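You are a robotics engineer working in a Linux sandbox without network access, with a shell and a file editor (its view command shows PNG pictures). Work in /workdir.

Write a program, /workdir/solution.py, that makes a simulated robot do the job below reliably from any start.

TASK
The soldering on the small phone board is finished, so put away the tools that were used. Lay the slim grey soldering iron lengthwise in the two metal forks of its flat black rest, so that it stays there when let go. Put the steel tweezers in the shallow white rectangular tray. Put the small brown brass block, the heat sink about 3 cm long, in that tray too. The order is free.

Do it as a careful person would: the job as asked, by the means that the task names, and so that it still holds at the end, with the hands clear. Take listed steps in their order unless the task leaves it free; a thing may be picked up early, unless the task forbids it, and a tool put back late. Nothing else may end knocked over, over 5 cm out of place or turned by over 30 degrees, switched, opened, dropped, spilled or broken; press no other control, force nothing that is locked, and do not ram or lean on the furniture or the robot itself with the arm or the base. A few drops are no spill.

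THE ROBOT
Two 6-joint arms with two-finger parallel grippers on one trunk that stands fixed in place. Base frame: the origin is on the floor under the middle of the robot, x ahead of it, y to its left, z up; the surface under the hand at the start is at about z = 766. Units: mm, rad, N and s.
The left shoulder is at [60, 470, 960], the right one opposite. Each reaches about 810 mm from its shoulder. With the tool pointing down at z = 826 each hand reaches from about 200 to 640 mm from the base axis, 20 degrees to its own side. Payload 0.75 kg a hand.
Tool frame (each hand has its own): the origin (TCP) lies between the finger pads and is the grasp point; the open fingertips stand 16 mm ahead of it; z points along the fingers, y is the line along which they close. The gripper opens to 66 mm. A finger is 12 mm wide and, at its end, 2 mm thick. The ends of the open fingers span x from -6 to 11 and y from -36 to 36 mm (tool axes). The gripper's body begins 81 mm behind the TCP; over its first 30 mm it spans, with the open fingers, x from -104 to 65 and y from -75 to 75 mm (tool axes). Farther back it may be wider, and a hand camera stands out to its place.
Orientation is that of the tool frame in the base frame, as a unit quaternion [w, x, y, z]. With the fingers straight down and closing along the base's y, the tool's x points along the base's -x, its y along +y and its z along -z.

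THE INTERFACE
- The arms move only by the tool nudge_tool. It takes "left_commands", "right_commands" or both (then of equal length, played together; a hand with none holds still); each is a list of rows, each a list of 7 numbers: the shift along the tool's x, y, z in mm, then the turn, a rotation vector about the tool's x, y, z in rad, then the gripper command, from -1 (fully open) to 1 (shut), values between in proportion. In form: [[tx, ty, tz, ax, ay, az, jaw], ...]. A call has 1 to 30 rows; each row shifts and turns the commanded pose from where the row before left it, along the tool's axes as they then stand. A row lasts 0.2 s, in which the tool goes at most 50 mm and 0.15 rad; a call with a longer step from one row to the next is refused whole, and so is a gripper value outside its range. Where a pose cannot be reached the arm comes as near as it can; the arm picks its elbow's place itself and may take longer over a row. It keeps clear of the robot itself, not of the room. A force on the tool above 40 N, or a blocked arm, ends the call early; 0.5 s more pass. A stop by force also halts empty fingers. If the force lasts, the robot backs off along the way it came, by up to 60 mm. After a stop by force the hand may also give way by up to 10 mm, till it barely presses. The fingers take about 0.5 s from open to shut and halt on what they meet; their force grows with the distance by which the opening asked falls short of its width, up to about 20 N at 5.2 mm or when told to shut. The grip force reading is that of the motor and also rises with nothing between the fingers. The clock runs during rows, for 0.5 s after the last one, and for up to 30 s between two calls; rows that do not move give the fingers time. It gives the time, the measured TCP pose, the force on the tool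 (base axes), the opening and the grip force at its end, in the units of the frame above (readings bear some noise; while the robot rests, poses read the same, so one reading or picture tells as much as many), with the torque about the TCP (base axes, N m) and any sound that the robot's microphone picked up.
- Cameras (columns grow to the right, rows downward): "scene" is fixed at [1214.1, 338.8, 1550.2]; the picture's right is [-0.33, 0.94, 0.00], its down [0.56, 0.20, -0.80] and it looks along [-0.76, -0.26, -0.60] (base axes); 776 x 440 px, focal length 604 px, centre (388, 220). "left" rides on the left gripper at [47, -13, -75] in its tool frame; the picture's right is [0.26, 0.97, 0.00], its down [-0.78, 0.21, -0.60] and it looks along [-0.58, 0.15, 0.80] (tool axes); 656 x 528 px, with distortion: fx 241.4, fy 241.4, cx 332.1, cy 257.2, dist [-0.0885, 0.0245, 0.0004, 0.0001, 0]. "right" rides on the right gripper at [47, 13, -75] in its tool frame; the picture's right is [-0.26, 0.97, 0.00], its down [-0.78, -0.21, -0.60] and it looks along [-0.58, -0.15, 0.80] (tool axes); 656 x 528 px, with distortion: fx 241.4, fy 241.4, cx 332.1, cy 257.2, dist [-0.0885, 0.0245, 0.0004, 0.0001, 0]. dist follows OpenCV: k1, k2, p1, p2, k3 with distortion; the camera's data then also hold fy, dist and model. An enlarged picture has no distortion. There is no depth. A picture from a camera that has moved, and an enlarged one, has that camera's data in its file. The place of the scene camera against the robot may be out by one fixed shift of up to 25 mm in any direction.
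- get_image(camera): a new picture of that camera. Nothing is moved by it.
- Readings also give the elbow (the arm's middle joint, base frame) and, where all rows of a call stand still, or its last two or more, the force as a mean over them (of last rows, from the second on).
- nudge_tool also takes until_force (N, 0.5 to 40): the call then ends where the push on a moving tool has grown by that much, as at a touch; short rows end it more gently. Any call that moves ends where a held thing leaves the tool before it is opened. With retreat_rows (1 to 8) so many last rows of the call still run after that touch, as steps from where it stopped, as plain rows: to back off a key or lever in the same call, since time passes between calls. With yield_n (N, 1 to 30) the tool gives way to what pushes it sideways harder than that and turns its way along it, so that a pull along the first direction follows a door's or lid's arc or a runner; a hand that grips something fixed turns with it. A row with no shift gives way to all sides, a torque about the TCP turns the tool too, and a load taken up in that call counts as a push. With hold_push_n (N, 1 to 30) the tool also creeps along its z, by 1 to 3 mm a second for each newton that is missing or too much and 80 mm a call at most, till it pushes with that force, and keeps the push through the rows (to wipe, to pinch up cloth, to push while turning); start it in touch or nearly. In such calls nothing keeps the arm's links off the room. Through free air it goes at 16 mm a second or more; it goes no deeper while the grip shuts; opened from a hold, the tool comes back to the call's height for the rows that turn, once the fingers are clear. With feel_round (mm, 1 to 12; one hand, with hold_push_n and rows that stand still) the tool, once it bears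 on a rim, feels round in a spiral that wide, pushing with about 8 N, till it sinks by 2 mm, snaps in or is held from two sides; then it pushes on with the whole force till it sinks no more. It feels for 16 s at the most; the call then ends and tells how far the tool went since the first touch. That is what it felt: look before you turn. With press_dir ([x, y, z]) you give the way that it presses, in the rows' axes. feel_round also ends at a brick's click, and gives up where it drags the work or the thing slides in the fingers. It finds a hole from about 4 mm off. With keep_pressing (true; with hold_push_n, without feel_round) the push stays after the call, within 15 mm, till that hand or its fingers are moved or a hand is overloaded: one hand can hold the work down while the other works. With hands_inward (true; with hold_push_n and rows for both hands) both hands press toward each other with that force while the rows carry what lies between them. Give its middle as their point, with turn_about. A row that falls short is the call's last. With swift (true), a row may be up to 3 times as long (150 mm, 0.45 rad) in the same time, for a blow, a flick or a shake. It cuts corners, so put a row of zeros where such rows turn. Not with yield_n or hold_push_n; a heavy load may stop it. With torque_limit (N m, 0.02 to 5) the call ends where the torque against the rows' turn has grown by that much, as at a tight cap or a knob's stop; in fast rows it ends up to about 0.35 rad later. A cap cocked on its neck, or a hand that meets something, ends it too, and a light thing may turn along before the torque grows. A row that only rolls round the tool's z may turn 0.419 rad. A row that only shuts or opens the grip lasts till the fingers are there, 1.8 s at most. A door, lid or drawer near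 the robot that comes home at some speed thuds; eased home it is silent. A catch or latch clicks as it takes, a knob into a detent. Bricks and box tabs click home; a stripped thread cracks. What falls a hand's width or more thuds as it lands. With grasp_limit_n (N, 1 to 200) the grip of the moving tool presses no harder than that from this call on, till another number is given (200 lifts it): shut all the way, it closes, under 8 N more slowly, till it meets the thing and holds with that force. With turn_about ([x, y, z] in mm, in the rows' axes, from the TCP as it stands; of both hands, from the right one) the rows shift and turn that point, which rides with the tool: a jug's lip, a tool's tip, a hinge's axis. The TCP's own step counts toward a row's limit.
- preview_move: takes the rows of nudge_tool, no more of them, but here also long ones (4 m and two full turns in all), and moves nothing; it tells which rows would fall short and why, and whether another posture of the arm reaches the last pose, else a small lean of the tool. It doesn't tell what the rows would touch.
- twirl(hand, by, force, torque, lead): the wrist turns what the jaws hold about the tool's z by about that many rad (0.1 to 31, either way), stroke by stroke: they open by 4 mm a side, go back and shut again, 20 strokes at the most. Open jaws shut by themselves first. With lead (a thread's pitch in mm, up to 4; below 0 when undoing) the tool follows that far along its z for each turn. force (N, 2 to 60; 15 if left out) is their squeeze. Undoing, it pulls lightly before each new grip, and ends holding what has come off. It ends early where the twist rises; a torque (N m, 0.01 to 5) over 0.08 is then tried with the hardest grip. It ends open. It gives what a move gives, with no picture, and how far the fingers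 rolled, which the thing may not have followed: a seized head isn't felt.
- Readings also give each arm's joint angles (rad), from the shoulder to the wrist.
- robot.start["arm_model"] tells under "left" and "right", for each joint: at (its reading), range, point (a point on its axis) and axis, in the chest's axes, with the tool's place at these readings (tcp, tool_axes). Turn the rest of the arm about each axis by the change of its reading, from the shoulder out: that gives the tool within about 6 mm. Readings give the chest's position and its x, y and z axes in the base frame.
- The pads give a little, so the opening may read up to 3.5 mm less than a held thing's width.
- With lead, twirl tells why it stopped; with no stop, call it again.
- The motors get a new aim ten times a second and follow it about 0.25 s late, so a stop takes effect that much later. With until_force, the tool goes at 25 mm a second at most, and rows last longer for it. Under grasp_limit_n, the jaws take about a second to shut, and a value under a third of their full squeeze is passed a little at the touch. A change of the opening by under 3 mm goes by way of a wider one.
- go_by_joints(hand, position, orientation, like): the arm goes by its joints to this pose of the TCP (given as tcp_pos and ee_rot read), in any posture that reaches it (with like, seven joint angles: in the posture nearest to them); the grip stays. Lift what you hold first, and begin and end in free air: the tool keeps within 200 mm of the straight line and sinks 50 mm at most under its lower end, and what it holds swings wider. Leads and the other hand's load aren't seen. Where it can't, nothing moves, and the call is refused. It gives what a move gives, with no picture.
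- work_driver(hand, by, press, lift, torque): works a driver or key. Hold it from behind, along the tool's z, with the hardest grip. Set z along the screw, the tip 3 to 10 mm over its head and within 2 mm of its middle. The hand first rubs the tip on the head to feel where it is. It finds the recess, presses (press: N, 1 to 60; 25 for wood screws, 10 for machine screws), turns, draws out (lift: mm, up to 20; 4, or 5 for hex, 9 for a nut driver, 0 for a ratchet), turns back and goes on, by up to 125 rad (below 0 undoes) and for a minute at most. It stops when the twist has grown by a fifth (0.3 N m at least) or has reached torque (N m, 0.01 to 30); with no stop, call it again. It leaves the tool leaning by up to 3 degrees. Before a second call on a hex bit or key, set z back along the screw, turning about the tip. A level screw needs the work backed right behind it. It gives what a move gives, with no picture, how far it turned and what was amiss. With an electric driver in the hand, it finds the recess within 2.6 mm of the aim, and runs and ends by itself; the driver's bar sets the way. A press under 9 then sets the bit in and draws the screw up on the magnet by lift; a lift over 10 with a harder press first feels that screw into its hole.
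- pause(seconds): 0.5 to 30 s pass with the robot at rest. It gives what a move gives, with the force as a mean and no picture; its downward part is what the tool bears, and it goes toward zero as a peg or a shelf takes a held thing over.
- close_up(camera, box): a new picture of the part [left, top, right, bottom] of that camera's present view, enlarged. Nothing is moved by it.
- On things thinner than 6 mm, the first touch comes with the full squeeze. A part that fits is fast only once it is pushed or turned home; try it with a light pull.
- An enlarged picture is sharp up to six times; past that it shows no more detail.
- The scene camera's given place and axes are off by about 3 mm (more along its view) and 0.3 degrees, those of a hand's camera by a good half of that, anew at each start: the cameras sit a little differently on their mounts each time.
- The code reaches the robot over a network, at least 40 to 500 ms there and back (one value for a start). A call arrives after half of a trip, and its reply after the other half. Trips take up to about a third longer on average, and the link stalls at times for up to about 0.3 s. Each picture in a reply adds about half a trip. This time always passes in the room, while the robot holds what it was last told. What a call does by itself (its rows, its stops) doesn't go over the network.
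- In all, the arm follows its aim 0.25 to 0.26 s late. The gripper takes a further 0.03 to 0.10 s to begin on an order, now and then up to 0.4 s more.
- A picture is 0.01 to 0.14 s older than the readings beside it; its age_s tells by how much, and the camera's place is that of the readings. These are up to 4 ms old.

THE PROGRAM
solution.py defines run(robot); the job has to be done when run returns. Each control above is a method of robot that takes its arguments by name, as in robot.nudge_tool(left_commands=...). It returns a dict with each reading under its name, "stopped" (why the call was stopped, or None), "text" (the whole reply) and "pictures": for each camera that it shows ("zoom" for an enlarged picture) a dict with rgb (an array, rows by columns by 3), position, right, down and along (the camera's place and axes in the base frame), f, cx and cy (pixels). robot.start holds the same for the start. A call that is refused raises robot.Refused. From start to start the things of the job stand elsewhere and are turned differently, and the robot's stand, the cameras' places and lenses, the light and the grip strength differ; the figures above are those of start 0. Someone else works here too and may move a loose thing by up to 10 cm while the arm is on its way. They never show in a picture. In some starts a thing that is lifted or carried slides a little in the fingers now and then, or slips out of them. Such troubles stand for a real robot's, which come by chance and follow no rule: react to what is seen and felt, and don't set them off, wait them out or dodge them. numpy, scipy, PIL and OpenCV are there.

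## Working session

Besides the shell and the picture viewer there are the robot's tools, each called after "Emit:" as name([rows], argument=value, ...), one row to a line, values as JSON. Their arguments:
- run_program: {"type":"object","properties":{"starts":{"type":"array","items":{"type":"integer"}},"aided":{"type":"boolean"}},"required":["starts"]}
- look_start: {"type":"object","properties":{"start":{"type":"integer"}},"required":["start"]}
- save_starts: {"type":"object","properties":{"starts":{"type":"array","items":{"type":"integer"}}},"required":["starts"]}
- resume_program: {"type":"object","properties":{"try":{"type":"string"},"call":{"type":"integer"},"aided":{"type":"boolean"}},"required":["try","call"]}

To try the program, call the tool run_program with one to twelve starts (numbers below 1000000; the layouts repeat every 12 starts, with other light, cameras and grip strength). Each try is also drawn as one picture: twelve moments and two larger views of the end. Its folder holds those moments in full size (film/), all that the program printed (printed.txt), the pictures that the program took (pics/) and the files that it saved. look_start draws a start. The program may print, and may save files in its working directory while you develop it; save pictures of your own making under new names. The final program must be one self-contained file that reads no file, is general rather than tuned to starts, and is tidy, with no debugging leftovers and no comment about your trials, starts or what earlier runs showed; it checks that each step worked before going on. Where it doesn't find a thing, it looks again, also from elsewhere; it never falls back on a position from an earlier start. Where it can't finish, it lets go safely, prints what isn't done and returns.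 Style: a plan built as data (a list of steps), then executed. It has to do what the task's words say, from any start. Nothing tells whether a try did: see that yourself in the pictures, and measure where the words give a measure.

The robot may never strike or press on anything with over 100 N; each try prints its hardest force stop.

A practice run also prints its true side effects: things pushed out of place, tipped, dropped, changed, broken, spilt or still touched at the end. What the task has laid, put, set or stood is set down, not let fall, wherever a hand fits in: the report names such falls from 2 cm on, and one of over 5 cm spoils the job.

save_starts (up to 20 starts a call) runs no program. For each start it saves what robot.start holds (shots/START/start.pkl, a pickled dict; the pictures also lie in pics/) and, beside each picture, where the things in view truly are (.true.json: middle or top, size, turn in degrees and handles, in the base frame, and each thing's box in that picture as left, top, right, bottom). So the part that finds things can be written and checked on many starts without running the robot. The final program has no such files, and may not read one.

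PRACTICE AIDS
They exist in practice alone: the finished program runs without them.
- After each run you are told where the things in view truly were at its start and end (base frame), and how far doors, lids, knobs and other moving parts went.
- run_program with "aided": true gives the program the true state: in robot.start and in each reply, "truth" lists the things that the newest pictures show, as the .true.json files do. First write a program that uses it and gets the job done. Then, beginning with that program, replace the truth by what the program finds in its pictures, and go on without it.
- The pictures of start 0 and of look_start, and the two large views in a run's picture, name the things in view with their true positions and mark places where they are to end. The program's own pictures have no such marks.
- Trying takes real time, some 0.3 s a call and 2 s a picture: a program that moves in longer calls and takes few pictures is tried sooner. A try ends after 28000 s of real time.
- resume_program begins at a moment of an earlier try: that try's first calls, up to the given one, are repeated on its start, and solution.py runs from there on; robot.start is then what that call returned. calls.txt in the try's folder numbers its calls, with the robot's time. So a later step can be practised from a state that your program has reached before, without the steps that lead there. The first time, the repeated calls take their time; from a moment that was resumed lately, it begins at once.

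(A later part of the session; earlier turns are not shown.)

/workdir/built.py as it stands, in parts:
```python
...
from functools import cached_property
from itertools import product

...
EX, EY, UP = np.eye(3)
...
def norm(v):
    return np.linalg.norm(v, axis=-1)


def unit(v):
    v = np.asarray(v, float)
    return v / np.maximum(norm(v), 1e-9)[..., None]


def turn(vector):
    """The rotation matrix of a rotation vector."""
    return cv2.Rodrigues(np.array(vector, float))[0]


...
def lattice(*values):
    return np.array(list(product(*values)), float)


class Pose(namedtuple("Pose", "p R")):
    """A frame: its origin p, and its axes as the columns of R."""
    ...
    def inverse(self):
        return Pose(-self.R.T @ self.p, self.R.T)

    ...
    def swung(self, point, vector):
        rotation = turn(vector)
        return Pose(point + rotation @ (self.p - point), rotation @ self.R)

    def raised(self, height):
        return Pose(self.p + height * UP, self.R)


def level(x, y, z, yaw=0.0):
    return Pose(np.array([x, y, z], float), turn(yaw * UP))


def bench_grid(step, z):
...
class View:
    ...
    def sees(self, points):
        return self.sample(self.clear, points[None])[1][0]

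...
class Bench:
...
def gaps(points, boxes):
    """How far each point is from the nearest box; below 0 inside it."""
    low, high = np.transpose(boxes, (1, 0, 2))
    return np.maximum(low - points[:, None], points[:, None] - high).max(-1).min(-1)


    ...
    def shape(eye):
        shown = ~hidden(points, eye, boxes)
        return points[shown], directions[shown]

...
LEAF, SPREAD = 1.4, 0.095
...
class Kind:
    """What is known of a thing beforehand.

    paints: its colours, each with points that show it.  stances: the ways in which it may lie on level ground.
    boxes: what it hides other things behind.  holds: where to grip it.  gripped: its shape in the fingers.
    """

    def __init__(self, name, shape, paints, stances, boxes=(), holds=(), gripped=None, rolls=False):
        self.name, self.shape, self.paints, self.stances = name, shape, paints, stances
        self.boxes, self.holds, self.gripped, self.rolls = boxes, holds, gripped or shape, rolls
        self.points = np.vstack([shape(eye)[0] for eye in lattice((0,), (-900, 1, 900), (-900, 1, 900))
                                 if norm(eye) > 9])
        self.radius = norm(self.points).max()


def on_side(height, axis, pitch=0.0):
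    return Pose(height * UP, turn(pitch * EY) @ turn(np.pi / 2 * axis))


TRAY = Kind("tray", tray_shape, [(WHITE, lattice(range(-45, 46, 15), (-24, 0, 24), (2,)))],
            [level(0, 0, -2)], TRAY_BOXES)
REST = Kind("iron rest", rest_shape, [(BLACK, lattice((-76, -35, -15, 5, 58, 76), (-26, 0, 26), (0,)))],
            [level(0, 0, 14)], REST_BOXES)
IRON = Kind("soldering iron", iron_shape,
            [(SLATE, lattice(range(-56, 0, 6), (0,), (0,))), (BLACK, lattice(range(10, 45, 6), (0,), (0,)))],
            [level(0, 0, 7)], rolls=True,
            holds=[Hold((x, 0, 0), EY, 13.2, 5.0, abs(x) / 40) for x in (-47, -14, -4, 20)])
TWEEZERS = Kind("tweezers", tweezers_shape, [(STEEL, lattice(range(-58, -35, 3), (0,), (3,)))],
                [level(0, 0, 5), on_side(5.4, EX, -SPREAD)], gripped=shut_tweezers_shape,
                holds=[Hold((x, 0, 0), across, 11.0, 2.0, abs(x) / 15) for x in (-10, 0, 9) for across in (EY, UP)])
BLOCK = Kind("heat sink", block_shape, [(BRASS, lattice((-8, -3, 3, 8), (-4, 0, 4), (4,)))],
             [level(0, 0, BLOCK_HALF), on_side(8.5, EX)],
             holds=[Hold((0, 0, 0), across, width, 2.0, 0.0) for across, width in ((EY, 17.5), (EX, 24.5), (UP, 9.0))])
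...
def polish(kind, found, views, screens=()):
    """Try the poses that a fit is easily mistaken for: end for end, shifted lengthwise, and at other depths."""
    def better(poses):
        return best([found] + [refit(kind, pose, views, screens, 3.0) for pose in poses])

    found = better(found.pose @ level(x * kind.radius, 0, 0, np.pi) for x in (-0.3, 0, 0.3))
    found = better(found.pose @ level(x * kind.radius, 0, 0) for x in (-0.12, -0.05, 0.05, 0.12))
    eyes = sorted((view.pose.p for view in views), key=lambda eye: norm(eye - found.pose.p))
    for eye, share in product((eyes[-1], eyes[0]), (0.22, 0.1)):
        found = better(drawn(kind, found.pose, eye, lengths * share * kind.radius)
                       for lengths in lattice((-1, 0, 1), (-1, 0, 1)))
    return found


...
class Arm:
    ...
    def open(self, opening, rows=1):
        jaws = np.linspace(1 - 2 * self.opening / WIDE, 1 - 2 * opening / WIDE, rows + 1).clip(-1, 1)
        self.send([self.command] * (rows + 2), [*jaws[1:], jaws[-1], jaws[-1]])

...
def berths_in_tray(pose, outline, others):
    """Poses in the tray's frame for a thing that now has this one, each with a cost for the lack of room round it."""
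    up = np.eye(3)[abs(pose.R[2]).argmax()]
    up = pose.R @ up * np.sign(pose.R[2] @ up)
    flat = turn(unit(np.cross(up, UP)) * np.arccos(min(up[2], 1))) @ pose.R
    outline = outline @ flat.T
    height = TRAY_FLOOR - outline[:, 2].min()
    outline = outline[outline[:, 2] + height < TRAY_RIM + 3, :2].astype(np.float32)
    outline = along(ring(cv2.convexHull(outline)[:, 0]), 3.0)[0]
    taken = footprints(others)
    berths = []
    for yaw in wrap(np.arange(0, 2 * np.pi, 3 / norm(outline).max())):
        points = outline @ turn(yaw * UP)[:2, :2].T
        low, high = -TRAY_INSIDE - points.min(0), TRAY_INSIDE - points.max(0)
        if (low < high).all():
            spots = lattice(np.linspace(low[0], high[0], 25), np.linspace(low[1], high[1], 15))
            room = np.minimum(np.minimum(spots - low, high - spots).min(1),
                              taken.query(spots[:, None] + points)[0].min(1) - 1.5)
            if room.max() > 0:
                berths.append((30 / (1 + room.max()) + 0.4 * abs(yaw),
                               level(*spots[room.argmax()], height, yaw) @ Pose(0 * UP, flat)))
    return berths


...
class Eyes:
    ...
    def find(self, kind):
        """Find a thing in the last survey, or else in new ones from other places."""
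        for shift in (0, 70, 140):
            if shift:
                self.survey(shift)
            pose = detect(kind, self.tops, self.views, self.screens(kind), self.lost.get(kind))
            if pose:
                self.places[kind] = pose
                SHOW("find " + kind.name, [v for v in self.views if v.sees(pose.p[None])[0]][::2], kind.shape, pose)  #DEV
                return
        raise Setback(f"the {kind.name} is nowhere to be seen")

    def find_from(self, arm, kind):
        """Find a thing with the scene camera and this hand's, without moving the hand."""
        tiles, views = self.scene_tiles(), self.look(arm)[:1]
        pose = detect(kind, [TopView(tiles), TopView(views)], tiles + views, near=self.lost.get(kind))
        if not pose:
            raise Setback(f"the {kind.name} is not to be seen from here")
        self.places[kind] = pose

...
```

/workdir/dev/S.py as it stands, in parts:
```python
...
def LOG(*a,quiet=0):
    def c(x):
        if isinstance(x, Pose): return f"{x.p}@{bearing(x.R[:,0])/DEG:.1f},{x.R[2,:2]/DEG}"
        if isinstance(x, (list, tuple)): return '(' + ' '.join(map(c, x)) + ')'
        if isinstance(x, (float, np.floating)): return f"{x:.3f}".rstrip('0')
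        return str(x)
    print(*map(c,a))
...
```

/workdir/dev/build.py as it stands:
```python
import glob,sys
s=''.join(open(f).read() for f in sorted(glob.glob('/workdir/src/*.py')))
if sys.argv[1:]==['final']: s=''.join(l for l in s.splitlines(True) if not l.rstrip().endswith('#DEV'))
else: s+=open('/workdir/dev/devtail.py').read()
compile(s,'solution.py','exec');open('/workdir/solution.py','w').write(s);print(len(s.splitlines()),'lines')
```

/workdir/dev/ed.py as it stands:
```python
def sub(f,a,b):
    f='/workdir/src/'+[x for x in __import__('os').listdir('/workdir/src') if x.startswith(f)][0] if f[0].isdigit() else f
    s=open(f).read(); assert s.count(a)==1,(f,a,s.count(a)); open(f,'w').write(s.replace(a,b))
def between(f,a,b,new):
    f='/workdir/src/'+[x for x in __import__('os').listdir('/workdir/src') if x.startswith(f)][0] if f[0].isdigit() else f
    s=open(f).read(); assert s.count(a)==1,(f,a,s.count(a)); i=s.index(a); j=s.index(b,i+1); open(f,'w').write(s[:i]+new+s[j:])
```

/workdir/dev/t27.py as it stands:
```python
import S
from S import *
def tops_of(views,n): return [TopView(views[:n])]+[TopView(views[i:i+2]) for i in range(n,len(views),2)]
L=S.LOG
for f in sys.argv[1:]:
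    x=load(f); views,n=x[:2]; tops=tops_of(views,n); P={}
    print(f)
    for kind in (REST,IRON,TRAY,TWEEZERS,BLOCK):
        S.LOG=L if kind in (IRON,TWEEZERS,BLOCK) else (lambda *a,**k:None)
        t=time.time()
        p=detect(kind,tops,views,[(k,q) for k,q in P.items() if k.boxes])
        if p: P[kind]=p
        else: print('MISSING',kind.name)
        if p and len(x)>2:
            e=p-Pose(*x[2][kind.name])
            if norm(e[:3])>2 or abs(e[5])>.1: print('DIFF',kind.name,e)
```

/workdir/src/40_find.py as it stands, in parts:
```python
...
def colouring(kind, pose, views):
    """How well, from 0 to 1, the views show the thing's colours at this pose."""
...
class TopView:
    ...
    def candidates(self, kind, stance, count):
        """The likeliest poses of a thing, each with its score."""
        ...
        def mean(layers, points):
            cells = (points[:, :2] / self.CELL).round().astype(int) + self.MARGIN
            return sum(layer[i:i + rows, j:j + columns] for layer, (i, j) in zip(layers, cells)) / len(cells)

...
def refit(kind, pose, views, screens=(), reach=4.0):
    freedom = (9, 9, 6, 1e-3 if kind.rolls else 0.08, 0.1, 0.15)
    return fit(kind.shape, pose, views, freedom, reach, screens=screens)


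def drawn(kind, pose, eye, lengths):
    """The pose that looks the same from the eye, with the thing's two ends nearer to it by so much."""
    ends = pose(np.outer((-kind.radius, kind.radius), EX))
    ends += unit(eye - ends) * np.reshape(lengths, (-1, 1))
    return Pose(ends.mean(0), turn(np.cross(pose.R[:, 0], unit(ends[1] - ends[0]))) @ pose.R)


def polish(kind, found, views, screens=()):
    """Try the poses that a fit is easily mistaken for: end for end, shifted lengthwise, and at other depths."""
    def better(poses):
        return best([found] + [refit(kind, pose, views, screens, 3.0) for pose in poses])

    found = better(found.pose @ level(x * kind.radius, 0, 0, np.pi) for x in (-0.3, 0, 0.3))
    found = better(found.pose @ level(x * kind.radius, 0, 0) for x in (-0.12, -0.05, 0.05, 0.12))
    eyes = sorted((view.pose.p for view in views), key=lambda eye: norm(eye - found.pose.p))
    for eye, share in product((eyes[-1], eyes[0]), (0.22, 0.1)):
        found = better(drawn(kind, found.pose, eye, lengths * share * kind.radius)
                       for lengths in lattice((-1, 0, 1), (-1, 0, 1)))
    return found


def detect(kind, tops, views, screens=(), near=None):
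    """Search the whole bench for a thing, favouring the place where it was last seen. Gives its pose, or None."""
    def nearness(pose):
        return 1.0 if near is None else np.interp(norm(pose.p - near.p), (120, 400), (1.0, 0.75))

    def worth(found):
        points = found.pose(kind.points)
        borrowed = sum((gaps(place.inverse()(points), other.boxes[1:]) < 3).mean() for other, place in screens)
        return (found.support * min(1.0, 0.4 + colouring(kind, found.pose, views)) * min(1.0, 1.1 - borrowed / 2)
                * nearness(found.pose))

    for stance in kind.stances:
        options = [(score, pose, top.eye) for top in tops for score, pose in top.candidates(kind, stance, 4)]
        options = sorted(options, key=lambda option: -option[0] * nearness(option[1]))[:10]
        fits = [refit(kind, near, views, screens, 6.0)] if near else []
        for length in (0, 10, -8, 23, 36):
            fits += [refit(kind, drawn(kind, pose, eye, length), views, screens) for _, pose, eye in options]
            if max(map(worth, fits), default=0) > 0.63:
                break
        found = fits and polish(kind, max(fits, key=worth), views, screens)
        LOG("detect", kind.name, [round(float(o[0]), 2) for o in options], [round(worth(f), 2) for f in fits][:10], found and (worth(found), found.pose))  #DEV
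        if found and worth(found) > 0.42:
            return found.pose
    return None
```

```bash
cd /workdir/dev && cat > e42.py <<'E'
from ed import *
sub('40','''    for eye, share in product((eyes[-1], eyes[0]), (0.22, 0.1)):
        found = better(drawn(kind, found.pose, eye, lengths * share * kind.radius)
                       for lengths in lattice((-1, 0, 1), (-1, 0, 1)))
    return found
''','''    for eye, share in ((eyes[0], 0.1), (eyes[-1], 0.22), (eyes[-1], 0.1), (eyes[0], 0.22)):
        found = better(drawn(kind, found.pose, eye, lengths * share * kind.radius)
                       for lengths in lattice((-1, 0, 1), (-1, 0, 1)))
        if found.support > kind.sure + 0.03:
            break
    return found
''')
s=open('../src/40_find.py').read()
s=s[:s.index('def detect(')]+'''def detect(kind, tops, views, screens=(), last=None, slack=0.14):
    """Search the whole bench for a thing, favouring the pose in which it was last seen. Gives its pose, or None."""
    def nearness(pose):
        return np.interp(norm(pose.p - last.p), (120, 400), (1.0, 0.8)) if last else 1.0

    def worth(found):
        points = found.pose(kind.points)
        borrowed = sum((gaps(place.inverse()(points), other.boxes[1:]) < 3).mean() for other, place in screens)
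        return (found.support * min(1.0, 0.4 + colouring(kind, found.pose, views)) * min(1.0, 1.1 - borrowed / 2)
                * nearness(found.pose))

    def guesses():
        batches = []
        for stance in kind.stances:
            options = [(score * nearness(pose), pose, top.eye) for top in tops
                       for score, pose in top.candidates(kind, stance, 6)]
            options.sort(key=lambda option: -option[0])
            batches.append(options[:8])
            for batch in (options[:8], options[8:20]):
                yield [pose for _, pose, _ in batch]
        for length, batch in product((10, -8, 23, 36), batches):
            yield [drawn(kind, pose, eye, length) for _, pose, eye in batch]

    most, chosen = 0.0, None
    for poses in filter(None, chain([last and [last]], guesses())):
        found = max((refit(kind, pose, views, screens) for pose in poses), key=worth)
        LOG("  rough", kind.name, worth(found), found.pose)  #DEV
        if worth(found) > max(0.3, most - 0.08):
            found = polish(kind, found, views, screens)
        if worth(found) > most:
            most, chosen = worth(found), found.pose
        if most > kind.sure:
            break
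    LOG("detect", kind.name, most, chosen)  #DEV
    return chosen if most > kind.sure - slack else None


'''
open('../src/40_find.py','w').write(s)
sub('10','import product','import chain, product')
sub('30','''    boxes: what it hides other things behind.  holds: where to grip it.  gripped: its shape in the fingers.
''','''    sure: the support that nothing else on a bench gives to its shape.  boxes: what it hides other things behind.
    holds: where to grip it.  gripped: its shape in the fingers.
''')
sub('30','''paints, stances, boxes=(), holds=(), gripped=None, rolls=False):
        self.name, self.shape, self.paints, self.stances = name, shape, paints, stances''','''paints, stances, sure, boxes=(), holds=(), gripped=None, rolls=False):
        self.name, self.shape, self.paints, self.stances, self.sure = name, shape, paints, stances, sure''')
sub('30','[level(0, 0, -2)], TRAY','[level(0, 0, -2)], 0.6, TRAY')
sub('30','[level(0, 0, 14)], REST','[level(0, 0, 14)], 0.56, REST')
sub('30','[level(0, 0, 7)], rolls','[level(0, 0, 7)], 0.63, rolls')
sub('30','-SPREAD)], gripped','-SPREAD)], 0.67, gripped')
sub('30','on_side(8.5, EX)],','on_side(8.5, EX)], 0.59,')
sub('60','''        for shift in (0, 70, 140):''','''        for shift, slack in ((0, 0.05), (70, 0.09), (140, 0.14)):''')
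sub('60','''self.lost.get(kind))
            if pose:''','''self.lost.get(kind), slack)
            if pose:''')
sub('60','near=self.lost','last=self.lost')
E
python3 e42.py; cd ..; export OMP_NUM_THREADS=1
time (python3 dev/t27.py runs/007_start6/survey146.pkl dev/sv/{3,20,23}.pkl > /tmp/a.txt &  python3 dev/t27.py runs/007_start6/survey218.pkl dev/sv/{24,25,28}.pkl > /tmp/b.txt; wait); cat /tmp/a.txt /tmp/b.txt  | cut -c1-80 | grep -v "rough [sh]"
```

```text
runs/007_start6/survey146.pkl
detect soldering iron 0.766 [479.76 -48.95 806.48]@-20.6,[ 5.66 -0.2 ]
  rough tweezers 0.641 [510.84 215.17 775.54]@-117.5,[ 0.3  -8.23]
detect tweezers 0.696 [510.02 211.97 774.7 ]@-118.1,[0.88 0.24]
detect heat sink 0.659 [616.57 136.8  774.09]@-176.9,[-0.35 -3.17]
dev/sv/3.pkl
detect soldering iron 0.707 [349.13 -96.99 776.04]@66.9,[3.76 0.  ]
  rough tweezers 0.693 [388.84  88.89 774.45]@-97.6,[-0.1   2.88]
detect tweezers 0.722 [388.7   89.17 774.37]@-97.8,[-0.53  2.91]
detect heat sink 0.645 [592.26  47.78 773.33]@95.5,[ 0.32 -1.97]
dev/sv/20.pkl
detect soldering iron 0.77 [407.7  -51.65 776.  ]@66.8,[ 3.5  -0.04]
  rough tweezers 0.663 [446.71 130.57 774.3 ]@-97.5,[-0.19 -0.02]
detect tweezers 0.708 [447.03 133.07 774.31]@-97.6,[-0.33  0.62]
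detect heat sink 0.693 [559.3  106.69 774.02]@-39.2,[-0.04  1.88]
dev/sv/23.pkl
detect soldering iron 0.756 [396.68   3.91 776.19]@64.8,[ 3.67 -0.03]
  rough tweezers 0.731 [441.46 187.24 774.63]@-97.2,[0.17 1.79]
detect tweezers 0.759 [441.49 187.21 774.66]@-97.3,[-0.04  2.03]
detect heat sink 0.676 [584.38 166.79 773.93]@158.5,[ 0.83 -1.98]
runs/007_start6/survey218.pkl
detect soldering iron 0.769 [479.75 -48.95 806.49]@-20.6,[ 5.71 -0.14]
  rough tweezers 0.584 [510.62 222.6  775.14]@-115.5,[ -0.74 -13.57]
  rough tweezers 0.596 [ 446.13 -318.59  764.22]@169.4,[-2.25 -1.17]
detect tweezers 0.7 [ 429.31 -310.25  768.35]@-27.2,[-12.58   0.62]
detect heat sink 0.659 [494.37 245.64 773.19]@-170.1,[-2.2  -0.94]
dev/sv/24.pkl
detect soldering iron 0.756 [350.81 -18.5  775.72]@65.3,[3.47 0.02]
DIFF tray [-0.    0.   -0.    0.01  0.11  3.14]
  rough tweezers 0.743 [395.06 165.65 774.18]@-97.8,[-0.61  2.23]
detect tweezers 0.743 [395.06 165.65 774.18]@-97.8,[-0.61  2.23]
detect heat sink 0.72 [586.58 105.83 774.15]@-20.8,[-0.62  0.46]
dev/sv/25.pkl
detect soldering iron 0.773 [358.51 -19.6  775.93]@65.1,[ 3.78 -0.04]
DIFF tray [ 0.01 -0.01  0.01 -0.01  0.1   3.14]
  rough tweezers 0.681 [401.95 164.3  774.71]@-98.0,[-1.12  1.3 ]
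detect tweezers 0.696 [401.72 164.32 774.39]@-97.5,[-0.53  1.25]
detect heat sink 0.686 [593.8  133.49 774.18]@-63.8,[-0.41  1.31]
dev/sv/28.pkl
detect soldering iron 0.704 [349.24 -51.39 775.82]@65.1,[3.79 0.01]
  rough tweezers 0.753 [393.06 132.15 774.1 ]@-97.4,[-0.21  1.3 ]
detect tweezers 0.761 [393.09 132.41 774.12]@-97.3,[-0.1   1.44]
detect heat sink 0.705 [579.09 109.04 774.59]@172.6,[-1.73 -5.47]
real	2m53.197s
user	5m37.131s
sys	0m0.861s
```

```bash
cd /workdir/dev && cat > e43.py <<'E'
from ed import *
sub('40','''    found = better(found.pose @ level(x * kind.radius, 0, 0) for x in (-0.12, -0.05, 0.05, 0.12))
''','')
sub('40','''        found = better(drawn(kind, found.pose, eye, lengths''','''        found = better(pose @ level(x * kind.radius, 0, 0) for pose in (found.pose, found.pose.levelled())
                       for x in (-0.12, -0.04, 0.04, 0.12))
        found = better(drawn(kind, found.pose, eye, lengths''')
sub('10','''        return Pose(self.p + height * UP, self.R)
''','''        return Pose(self.p + height * UP, self.R)

    def levelled(self):
        """The frame with its steepest axis set upright."""
        axis = self.R[:, abs(self.R[2]).argmax()]
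        return self.swung(self.p, unit(np.cross(axis, UP) * axis[2]) * np.arccos(min(abs(axis[2]), 1)))
''')
sub('55','''    up = np.eye(3)[abs(pose.R[2]).argmax()]
    up = pose.R @ up * np.sign(pose.R[2] @ up)
    flat = turn(unit(np.cross(up, UP)) * np.arccos(min(up[2], 1))) @ pose.R
''','''    flat = pose.levelled().R
''')
between('40','''        points = found.pose(kind.points)
        borrowed''','''    def guesses''','''        """The support, less for wrong colours, for edges that belong to other things, and for coarse pictures."""
        points = found.pose(kind.points)
        borrowed = sum((gaps(place.inverse()(points), other.boxes[1:]) < 3).mean() for other, place in screens)
        pixel = min((view.pixel(found.pose.p) for view in views if view.sees(points).mean() > 0.5), default=3)
        factors = np.array([0.4 + colouring(kind, found.pose, views), 1.1 - borrowed / 2, 1.3 - pixel / 3])
        return found.support * factors.clip(0, 1).prod() * nearness(found.pose)

''')
E
python3 e43.py; cd ..; export OMP_NUM_THREADS=1
time (python3 dev/t27.py dev/sv/20.pkl > /tmp/a.txt &  python3 dev/t27.py runs/007_start6/survey218.pkl > /tmp/b.txt; wait); cat /tmp/a.txt /tmp/b.txt  | cut -c1-80 | grep -v "rough [sh]"; python3 dev/build.py
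```

```text
dev/sv/20.pkl
detect soldering iron 0.771 [407.7  -51.65 776.  ]@66.8,[ 3.49 -0.  ]
  rough tweezers 0.663 [446.71 130.57 774.3 ]@-97.5,[-0.19 -0.02]
detect tweezers 0.708 [447.03 133.07 774.31]@-97.6,[-0.33  0.62]
detect heat sink 0.693 [559.3  106.69 774.02]@-39.2,[-0.04  1.88]
runs/007_start6/survey218.pkl
detect soldering iron 0.766 [479.74 -48.98 806.45]@-20.6,[ 5.66 -0.2 ]
  rough tweezers 0.584 [510.62 222.6  775.14]@-115.5,[ -0.74 -13.57]
detect tweezers 0.7 [509.34 215.8  774.19]@-117.7,[1.51 1.14]
detect heat sink 0.679 [494.39 245.55 773.38]@-170.2,[-2.11  3.96]
1499 lines
real	0m58.165s
user	1m37.749s
sys	0m0.555s
```

Emit:
run_program(starts=[3,31,32,33,34,36], aided=true)

```text
start 3: the program ran to its end; ended at 356 s after 194 calls; force stops 0; side effects: none; picture: runs/009_start3/film.png
truly, at the start (base frame, mm): soldering iron middle [366.0, -87.0, 776.0], turned -23.0 degrees; iron rest top [447.0, -102.0, 804.0], turned 153.0 degrees; steel tweezers middle [411.0, 99.0, 775.0], turned 173.0 degrees; parts tray top [460.0, 170.0, 770.0], turned -92.0 degrees; brass heat sink middle [610.0, 57.0, 774.0], turned 83.0 degrees; tweezer leaf middle [402.0, 101.0, 775.0], turned to -0.0 degrees (shut 0.0, open 10.0); hot air wand middle [382.0, 331.0, 902.0], turned -96.0 degrees; red test plug middle [380.0, 282.0, 811.0], turned -99.0 degrees; parts tray middle [460.0, 170.0, 774.0], turned -90.0 degrees; meter max button middle [458.0, 262.0, 802.0], slid to -0.0 (shut 0.0, open 2.0); black test plug middle [371.0, 292.0, 805.0], turned -99.0 degrees; phone main board middle [422.0, 33.0, 771.0], turned -83.0 degrees; sim holder middle [400.0, 24.0, 772.0], turned -83.0 degrees; meter range dial middle [424.0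, 293.0, 802.0], turned to -0.0 degrees (shut -120.0, open 120.0); shield can middle [424.0, 16.0, 772.0], turned -83.0 degrees; multimeter middle [457.0, 286.0, 781.0], turned -99.0 degrees
truly, at the end (base frame, mm): soldering iron middle [431.0, -92.0, 807.0], turned -115.0 degrees; iron rest top [447.0, -100.0, 804.0], turned 152.0 degrees; steel tweezers middle [469.0, 169.0, 775.0], turned 152.0 degrees; parts tray top [460.0, 170.0, 770.0], turned -92.0 degrees; brass heat sink middle [444.0, 199.0, 774.0], turned 88.0 degrees; hot air wand middle [382.0, 331.0, 902.0], turned -96.0 degrees; red test plug middle [380.0, 282.0, 811.0], turned -99.0 degrees; black test plug middle [371.0, 292.0, 805.0], turned -99.0 degrees; meter range dial middle [424.0, 293.0, 802.0], turned to -0.0 degrees (shut -120.0, open 120.0); glue cap middle [334.0, -309.0, 767.0], turned -93.0 degrees; meter max button middle [458.0, 262.0, 802.0], slid to -0.0 (shut 0.0, open 2.0); glue tube middle [392.0, -312.0, 775.0], turned -93.0 degrees; black usb-c plug middle [411.0, -288.0, 763.0], turned -86.0 degrees; meter hold button middle [466.0, 313.0, 798.0], slid to -0.0 (shut 0.0, open 2.0); multimeter middle [457.0, 286.0, 781.0], turned -99.0 degrees; round opening pick middle [445.0, -200.0, 770.0], turned -90.0 degrees
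truly, parts that move: tweezer leaf turns from 0 (shut) to 10 (open) degrees: -0 at the start, -0 to 10.5 on the way, -0 at the end; meter max button slides from 0 (shut) to 2 (open) mm: -0 at the start, -0 to -0 on the way, -0 at the end; meter range dial turns from -120 (shut) to 120 (open) degrees: -0 at the start, -0 to -0 on the way, -0 at the end; iron temperature knob turns from -120 (shut) to 120 (open) degrees: 0 at the start, 0 to 0 on the way, 0 at the end; air flow knob turns from -120 (shut) to 120 (open) degrees: -120 at the start, -120 to -120 on the way, -120 at the end; meter hold button slides from 0 (shut) to 2 (open) mm: -0 at the start, -0 to -0 on the way, -0 at the end
Setback with the heat sink, at approach: the heat sink is not where it was
Done: the soldering iron into the iron rest
Done: the tweezers into the tray
Done: the heat sink into the tray

start 31: the program ran to its end; ended at 466 s after 206 calls; force stops 0; side effects: none; picture: runs/009_start31/film.png
truly, at the start (base frame, mm): soldering iron middle [363.0, -36.0, 776.0], turned -26.0 degrees; iron rest top [446.0, -51.0, 803.0], turned 150.0 degrees; steel tweezers middle [411.0, 148.0, 775.0], turned 173.0 degrees; parts tray top [460.0, 220.0, 770.0], turned -92.0 degrees; brass heat sink middle [539.0, 139.0, 774.0], turned -108.0 degrees; hot air wand middle [382.0, 381.0, 902.0], turned -96.0 degrees; red test plug middle [381.0, 332.0, 811.0], turned -99.0 degrees; black test plug middle [371.0, 342.0, 805.0], turned -99.0 degrees; meter max button middle [458.0, 312.0, 802.0], slid to -0.0 (shut 0.0, open 2.0); meter range dial middle [424.0, 343.0, 802.0], turned to -0.0 degrees (shut -120.0, open 120.0); tweezer leaf middle [402.0, 150.0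, 775.0], turned to -0.0 degrees (shut 0.0, open 10.0); parts tray middle [460.0, 220.0, 774.0], turned -90.0 degrees; iron rest middle [458.0, -57.0, 800.0], turned -119.0 degrees; dirty usb cable middle [454.0, -117.0, 771.0]; round opening pick middle [445.0, -150.0, 770.0], turned -90.0 degrees; multimeter middle [457.0, 336.0, 781.0], turned -99.0 degrees
truly, at the end (base frame, mm): soldering iron middle [432.0, -39.0, 806.0], turned -116.0 degrees; iron rest top [447.0, -49.0, 803.0], turned 150.0 degrees; steel tweezers middle [462.0, 223.0, 775.0], turned -149.0 degrees; parts tray top [461.0, 220.0, 770.0], turned -92.0 degrees; brass heat sink middle [470.0, 255.0, 773.0], turned -106.0 degrees; hot air wand middle [381.0, 380.0, 903.0], turned -87.0 degrees; red test plug middle [381.0, 332.0, 811.0], turned -99.0 degrees; black test plug middle [371.0, 342.0, 805.0], turned -99.0 degrees; glue cap middle [334.0, -259.0, 767.0], turned -93.0 degrees; glue tube middle [392.0, -262.0, 775.0], turned -93.0 degrees; meter range dial middle [424.0, 343.0, 802.0], turned to -0.0 degrees (shut -120.0, open 120.0); cable tag middle [395.0, -245.0, 762.0], turned -90.0 degrees; gold usb-c plug middle [388.0, -297.0, 763.0], turned -96.0 degrees; black usb-c plug middle [411.0, -238.0, 763.0], turned -86.0 degrees; meter max button middle [458.0, 312.0, 802.0], slid to -0.0 (shut 0.0, open 2.0); charging port board middle [392.0, -318.0, 760.0], turned -90.0 degrees
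truly, parts that move: meter max button slides from 0 (shut) to 2 (open) mm: -0 at the start, -0 to -0 on the way, -0 at the end; meter range dial turns from -120 (shut) to 120 (open) degrees: -0 at the start, -0 to -0 on the way, -0 at the end; tweezer leaf turns from 0 (shut) to 10 (open) degrees: -0 at the start, -0 to 10.5 on the way, -0 at the end; meter hold button slides from 0 (shut) to 2 (open) mm: -0 at the start, -0 to -0 on the way, -0 at the end; iron temperature knob turns from -120 (shut) to 120 (open) degrees: 0 at the start, 0 to 0 on the way, 0 at the end; uv torch button slides from 0 (shut) to 2 (open) mm: -0 at the start, -0 to -0 on the way, -0 at the end
Done: the soldering iron into the iron rest
Done: the tweezers into the tray
Done: the heat sink into the tray

start 32: the program ran to its end; ended at 373 s after 186 calls; force stops 0; side effects: none; picture: runs/009_start32/film.png
truly, at the start (base frame, mm): soldering iron middle [416.0, -37.0, 776.0], turned -23.0 degrees; iron rest top [497.0, -51.0, 804.0], turned 153.0 degrees; steel tweezers middle [461.0, 149.0, 775.0], turned 172.0 degrees; parts tray top [510.0, 220.0, 770.0], turned -92.0 degrees; brass heat sink middle [568.0, 121.0, 774.0], turned -51.0 degrees; hot air wand middle [432.0, 381.0, 902.0], turned -96.0 degrees; red test plug middle [430.0, 332.0, 811.0], turned -99.0 degrees; black test plug middle [421.0, 342.0, 805.0], turned -99.0 degrees; tweezer leaf middle [452.0, 151.0, 775.0], turned to -0.0 degrees (shut 0.0, open 10.0); iron rest middle [509.0, -57.0, 801.0], turned -116.0 degrees; dirty usb cable middle [504.0, -117.0, 771.0]; meter max button middle [508.0, 312.0, 802.0], slid to -0.0 (shut 0.0, open 2.0); meter range dial middle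 [474.0, 343.0, 802.0], turned to -0.0 degrees (shut -120.0, open 120.0); round opening pick middle [495.0, -150.0, 770.0], turned -90.0 degrees; parts tray middle [510.0, 220.0, 774.0], turned -90.0 degrees; red backing film middle [515.0, -140.0, 770.0], turned -90.0 degrees
truly, at the end (base frame, mm): soldering iron middle [482.0, -41.0, 807.0], turned -110.0 degrees; iron rest top [496.0, -49.0, 804.0], turned 153.0 degrees; steel tweezers middle [518.0, 222.0, 775.0], turned 156.0 degrees; parts tray top [510.0, 222.0, 770.0], turned -91.0 degrees; brass heat sink middle [496.0, 251.0, 774.0], turned -3.0 degrees; hot air wand middle [432.0, 381.0, 902.0], turned -96.0 degrees; red test plug middle [430.0, 332.0, 811.0], turned -99.0 degrees; glue cap middle [384.0, -259.0, 767.0], turned -93.0 degrees; black test plug middle [421.0, 342.0, 805.0], turned -99.0 degrees; glue tube middle [442.0, -262.0, 775.0], turned -93.0 degrees; gold usb-c plug middle [438.0, -297.0, 763.0], turned -96.0 degrees; meter range dial middle [474.0, 343.0, 802.0], turned to -0.0 degrees (shut -120.0, open 120.0); charging port board middle [442.0, -318.0, 760.0], turned -90.0 degrees; black usb-c plug middle [461.0, -238.0, 763.0], turned -86.0 degrees; meter max button middle [508.0, 312.0, 802.0], slid to -0.0 (shut 0.0, open 2.0); blue bit holder middle [496.0, -239.0, 763.0], turned -71.0 degrees
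truly, parts that move: tweezer leaf turns from 0 (shut) to 10 (open) degrees: -0 at the start, -0 to 10.5 on the way, -0 at the end; meter max button slides from 0 (shut) to 2 (open) mm: -0 at the start, -0 to -0 on the way, -0 at the end; meter range dial turns from -120 (shut) to 120 (open) degrees: -0 at the start, -0 to -0 on the way, -0 at the end; iron temperature knob turns from -120 (shut) to 120 (open) degrees: 0 at the start, 0 to 0 on the way, 0 at the end; uv torch button slides from 0 (shut) to 2 (open) mm: -0 at the start, -0 to -0 on the way, -0 at the end
Setback with the heat sink, at approach: the heat sink is not where it was
Done: the soldering iron into the iron rest
Done: the tweezers into the tray
Done: the heat sink into the tray

start 33: the program ran to its end; ended at 339 s after 186 calls; force stops 0; side effects: none; picture: runs/009_start33/film.png
truly, at the start (base frame, mm): soldering iron middle [362.0, -36.0, 776.0], turned -27.0 degrees; iron rest top [446.0, -51.0, 803.0], turned 150.0 degrees; steel tweezers middle [411.0, 148.0, 775.0], turned 173.0 degrees; parts tray top [460.0, 220.0, 770.0], turned -92.0 degrees; brass heat sink middle [600.0, 111.0, 774.0], turned -103.0 degrees; hot air wand middle [382.0, 381.0, 902.0], turned -96.0 degrees; red test plug middle [381.0, 332.0, 811.0], turned -99.0 degrees; meter max button middle [458.0, 312.0, 802.0], slid to -0.0 (shut 0.0, open 2.0); black test plug middle [371.0, 342.0, 805.0], turned -99.0 degrees; meter range dial middle [424.0, 343.0, 802.0], turned to -0.0 degrees (shut -120.0, open 120.0); parts tray middle [460.0, 220.0, 774.0], turned -90.0 degrees; tweezer leaf middle [402.0, 150.0, 775.0], turned to -0.0 degrees (shut 0.0, open 10.0); iron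 rest middle [457.0, -57.0, 801.0], turned -119.0 degrees; multimeter middle [457.0, 336.0, 781.0], turned -99.0 degrees; dirty usb cable middle [454.0, -117.0, 771.0]; meter hold button middle [466.0, 363.0, 798.0], slid to -0.0 (shut 0.0, open 2.0)
truly, at the end (base frame, mm): soldering iron middle [430.0, -41.0, 806.0], turned -117.0 degrees; iron rest top [446.0, -51.0, 803.0], turned 150.0 degrees; steel tweezers middle [469.0, 220.0, 775.0], turned 154.0 degrees; parts tray top [460.0, 220.0, 770.0], turned -92.0 degrees; brass heat sink middle [443.0, 246.0, 774.0], turned -105.0 degrees; hot air wand middle [382.0, 381.0, 902.0], turned -96.0 degrees; red test plug middle [381.0, 332.0, 811.0], turned -99.0 degrees; glue cap middle [334.0, -259.0, 767.0], turned -93.0 degrees; black test plug middle [371.0, 342.0, 805.0], turned -99.0 degrees; glue tube middle [392.0, -262.0, 775.0], turned -93.0 degrees; cable tag middle [395.0, -245.0, 762.0], turned -90.0 degrees; gold usb-c plug middle [388.0, -297.0, 763.0], turned -96.0 degrees; meter range dial middle [424.0, 343.0, 802.0], turned to -0.0 degrees (shut -120.0, open 120.0); black usb-c plug middle [411.0, -238.0, 763.0], turned -86.0 degrees; charging port board middle [392.0, -318.0, 760.0], turned -90.0 degrees; meter max button middle [458.0, 312.0, 802.0], slid to -0.0 (shut 0.0, open 2.0)
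truly, parts that move: meter max button slides from 0 (shut) to 2 (open) mm: -0 at the start, -0 to -0 on the way, -0 at the end; meter range dial turns from -120 (shut) to 120 (open) degrees: -0 at the start, -0 to -0 on the way, -0 at the end; tweezer leaf turns from 0 (shut) to 10 (open) degrees: -0 at the start, -0 to 10.5 on the way, -0 at the end; meter hold button slides from 0 (shut) to 2 (open) mm: -0 at the start, -0 to -0 on the way, -0 at the end; uv torch button slides from 0 (shut) to 2 (open) mm: -0 at the start, -0 to -0 on the way, -0 at the end; iron temperature knob turns from -120 (shut) to 120 (open) degrees: 0 at the start, 0 to 0 on the way, 0 at the end
Setback with the heat sink, at approach: the heat sink is not where it was
Done: the soldering iron into the iron rest
Done: the tweezers into the tray
Done: the heat sink into the tray

start 34: the program ran to its end; ended at 279 s after 152 calls; force stops 0; side effects: none; picture: runs/009_start34/film.png
truly, at the start (base frame, mm): soldering iron middle [366.0, -87.0, 776.0], turned -23.0 degrees; iron rest top [447.0, -102.0, 804.0], turned 153.0 degrees; steel tweezers middle [411.0, 99.0, 775.0], turned 173.0 degrees; parts tray top [460.0, 170.0, 770.0], turned -92.0 degrees; brass heat sink middle [538.0, 67.0, 774.0], turned -105.0 degrees; hot air wand middle [382.0, 331.0, 902.0], turned -96.0 degrees; iron rest middle [459.0, -107.0, 801.0], turned -116.0 degrees; red test plug middle [380.0, 282.0, 811.0], turned -99.0 degrees; black test plug middle [371.0, 292.0, 805.0], turned -99.0 degrees; dirty usb cable middle [454.0, -167.0, 771.0]; tweezer leaf middle [402.0, 101.0, 775.0], turned to -0.0 degrees (shut 0.0, open 10.0); round opening pick middle [445.0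, -200.0, 770.0], turned -90.0 degrees; sim holder middle [400.0, 24.0, 772.0], turned -83.0 degrees; shield can middle [424.0, 16.0, 772.0], turned -83.0 degrees; red backing film middle [465.0, -190.0, 770.0], turned -90.0 degrees; meter range dial middle [424.0, 293.0, 802.0], turned to -0.0 degrees (shut -120.0, open 120.0)
truly, at the end (base frame, mm): soldering iron middle [431.0, -91.0, 807.0], turned -115.0 degrees; iron rest top [447.0, -100.0, 804.0], turned 152.0 degrees; steel tweezers middle [468.0, 170.0, 775.0], turned 151.0 degrees; parts tray top [460.0, 170.0, 770.0], turned -93.0 degrees; brass heat sink middle [442.0, 201.0, 774.0], turned -90.0 degrees; hot air wand middle [382.0, 331.0, 902.0], turned -96.0 degrees; red test plug middle [380.0, 282.0, 811.0], turned -99.0 degrees; black test plug middle [371.0, 292.0, 805.0], turned -99.0 degrees; glue cap middle [334.0, -309.0, 767.0], turned -93.0 degrees; meter range dial middle [424.0, 293.0, 802.0], turned to -0.0 degrees (shut -120.0, open 120.0); glue tube middle [392.0, -312.0, 775.0], turned -93.0 degrees; meter max button middle [458.0, 262.0, 802.0], slid to -0.0 (shut 0.0, open 2.0); black usb-c plug middle [411.0, -288.0, 763.0], turned -86.0 degrees; gold usb-c plug middle [388.0, -347.0, 763.0], turned -96.0 degrees; meter hold button middle [466.0, 313.0, 798.0], slid to -0.0 (shut 0.0, open 2.0); round opening pick middle [445.0, -200.0, 770.0], turned -90.0 degrees
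truly, parts that move: tweezer leaf turns from 0 (shut) to 10 (open) degrees: -0 at the start, -0 to 10.5 on the way, -0 at the end; meter range dial turns from -120 (shut) to 120 (open) degrees: -0 at the start, -0 to -0 on the way, -0 at the end; iron temperature knob turns from -120 (shut) to 120 (open) degrees: 0 at the start, 0 to 0 on the way, 0 at the end; air flow knob turns from -120 (shut) to 120 (open) degrees: -120 at the start, -120 to -120 on the way, -120 at the end; meter max button slides from 0 (shut) to 2 (open) mm: -0 at the start, -0 to -0 on the way, -0 at the end; iron switch slides from 0 (shut) to 12 (open) mm: -0 at the start, -0 to -0 on the way, -0 at the end; meter hold button slides from 0 (shut) to 2 (open) mm: -0 at the start, -0 to -0 on the way, -0 at the end
Done: the soldering iron into the iron rest
Done: the tweezers into the tray
Done: the heat sink into the tray

start 36: the program ran to its end; ended at 285 s after 145 calls; force stops 0; side effects: none; picture: runs/009_start36/film.png
truly, at the start (base frame, mm): soldering iron middle [362.0, -36.0, 776.0], turned -27.0 degrees; iron rest top [446.0, -51.0, 803.0], turned 150.0 degrees; steel tweezers middle [411.0, 148.0, 775.0], turned 172.0 degrees; parts tray top [460.0, 220.0, 770.0], turned -92.0 degrees; brass heat sink middle [596.0, 88.0, 774.0], turned -32.0 degrees; hot air wand middle [382.0, 381.0, 902.0], turned -96.0 degrees; tweezer leaf middle [402.0, 150.0, 775.0], turned to -0.0 degrees (shut 0.0, open 10.0); sim holder middle [400.0, 74.0, 772.0], turned -83.0 degrees; red test plug middle [381.0, 332.0, 811.0], turned -99.0 degrees; phone main board middle [422.0, 82.0, 771.0], turned -83.0 degrees; shield can middle [424.0, 66.0, 772.0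], turned -83.0 degrees; black test plug middle [371.0, 342.0, 805.0], turned -99.0 degrees; parts tray middle [460.0, 220.0, 774.0], turned -90.0 degrees; iron rest middle [457.0, -57.0, 801.0], turned -119.0 degrees; meter max button middle [458.0, 312.0, 802.0], slid to -0.0 (shut 0.0, open 2.0); meter range dial middle [424.0, 343.0, 802.0], turned to -0.0 degrees (shut -120.0, open 120.0)
truly, at the end (base frame, mm): soldering iron middle [430.0, -42.0, 807.0], turned -117.0 degrees; iron rest top [446.0, -51.0, 803.0], turned 150.0 degrees; steel tweezers middle [468.0, 220.0, 775.0], turned 150.0 degrees; parts tray top [460.0, 220.0, 770.0], turned -92.0 degrees; brass heat sink middle [450.0, 254.0, 773.0], turned 9.0 degrees; hot air wand middle [382.0, 381.0, 902.0], turned -96.0 degrees; red test plug middle [381.0, 332.0, 811.0], turned -99.0 degrees; black test plug middle [371.0, 342.0, 805.0], turned -99.0 degrees; glue cap middle [334.0, -259.0, 767.0], turned -93.0 degrees; glue tube middle [392.0, -262.0, 775.0], turned -93.0 degrees; meter range dial middle [424.0, 343.0, 802.0], turned to -0.0 degrees (shut -120.0, open 120.0); gold usb-c plug middle [388.0, -297.0, 763.0], turned -96.0 degrees; meter max button middle [458.0, 312.0, 802.0], slid to -0.0 (shut 0.0, open 2.0); black usb-c plug middle [411.0, -238.0, 763.0], turned -86.0 degrees; charging port board middle [392.0, -318.0, 760.0], turned -90.0 degrees; tweezer leaf middle [460.0, 225.0, 775.0], turned to -0.0 degrees (shut 0.0, open 10.0)
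truly, parts that move: tweezer leaf turns from 0 (shut) to 10 (open) degrees: -0 at the start, -0 to 10.5 on the way, -0 at the end; meter max button slides from 0 (shut) to 2 (open) mm: -0 at the start, -0 to -0 on the way, -0 at the end; meter range dial turns from -120 (shut) to 120 (open) degrees: -0 at the start, -0 to -0 on the way, -0 at the end; iron temperature knob turns from -120 (shut) to 120 (open) degrees: 0 at the start, 0 to 0 on the way, 0 at the end; uv torch button slides from 0 (shut) to 2 (open) mm: -0 at the start, -0 to -0 on the way, -0 at the end; meter hold button slides from 0 (shut) to 2 (open) mm: -0 at the start, -0 to -0 on the way, -0 at the end
Done: the soldering iron into the iron rest
Done: the tweezers into the tray
Done: the heat sink into the tray
```

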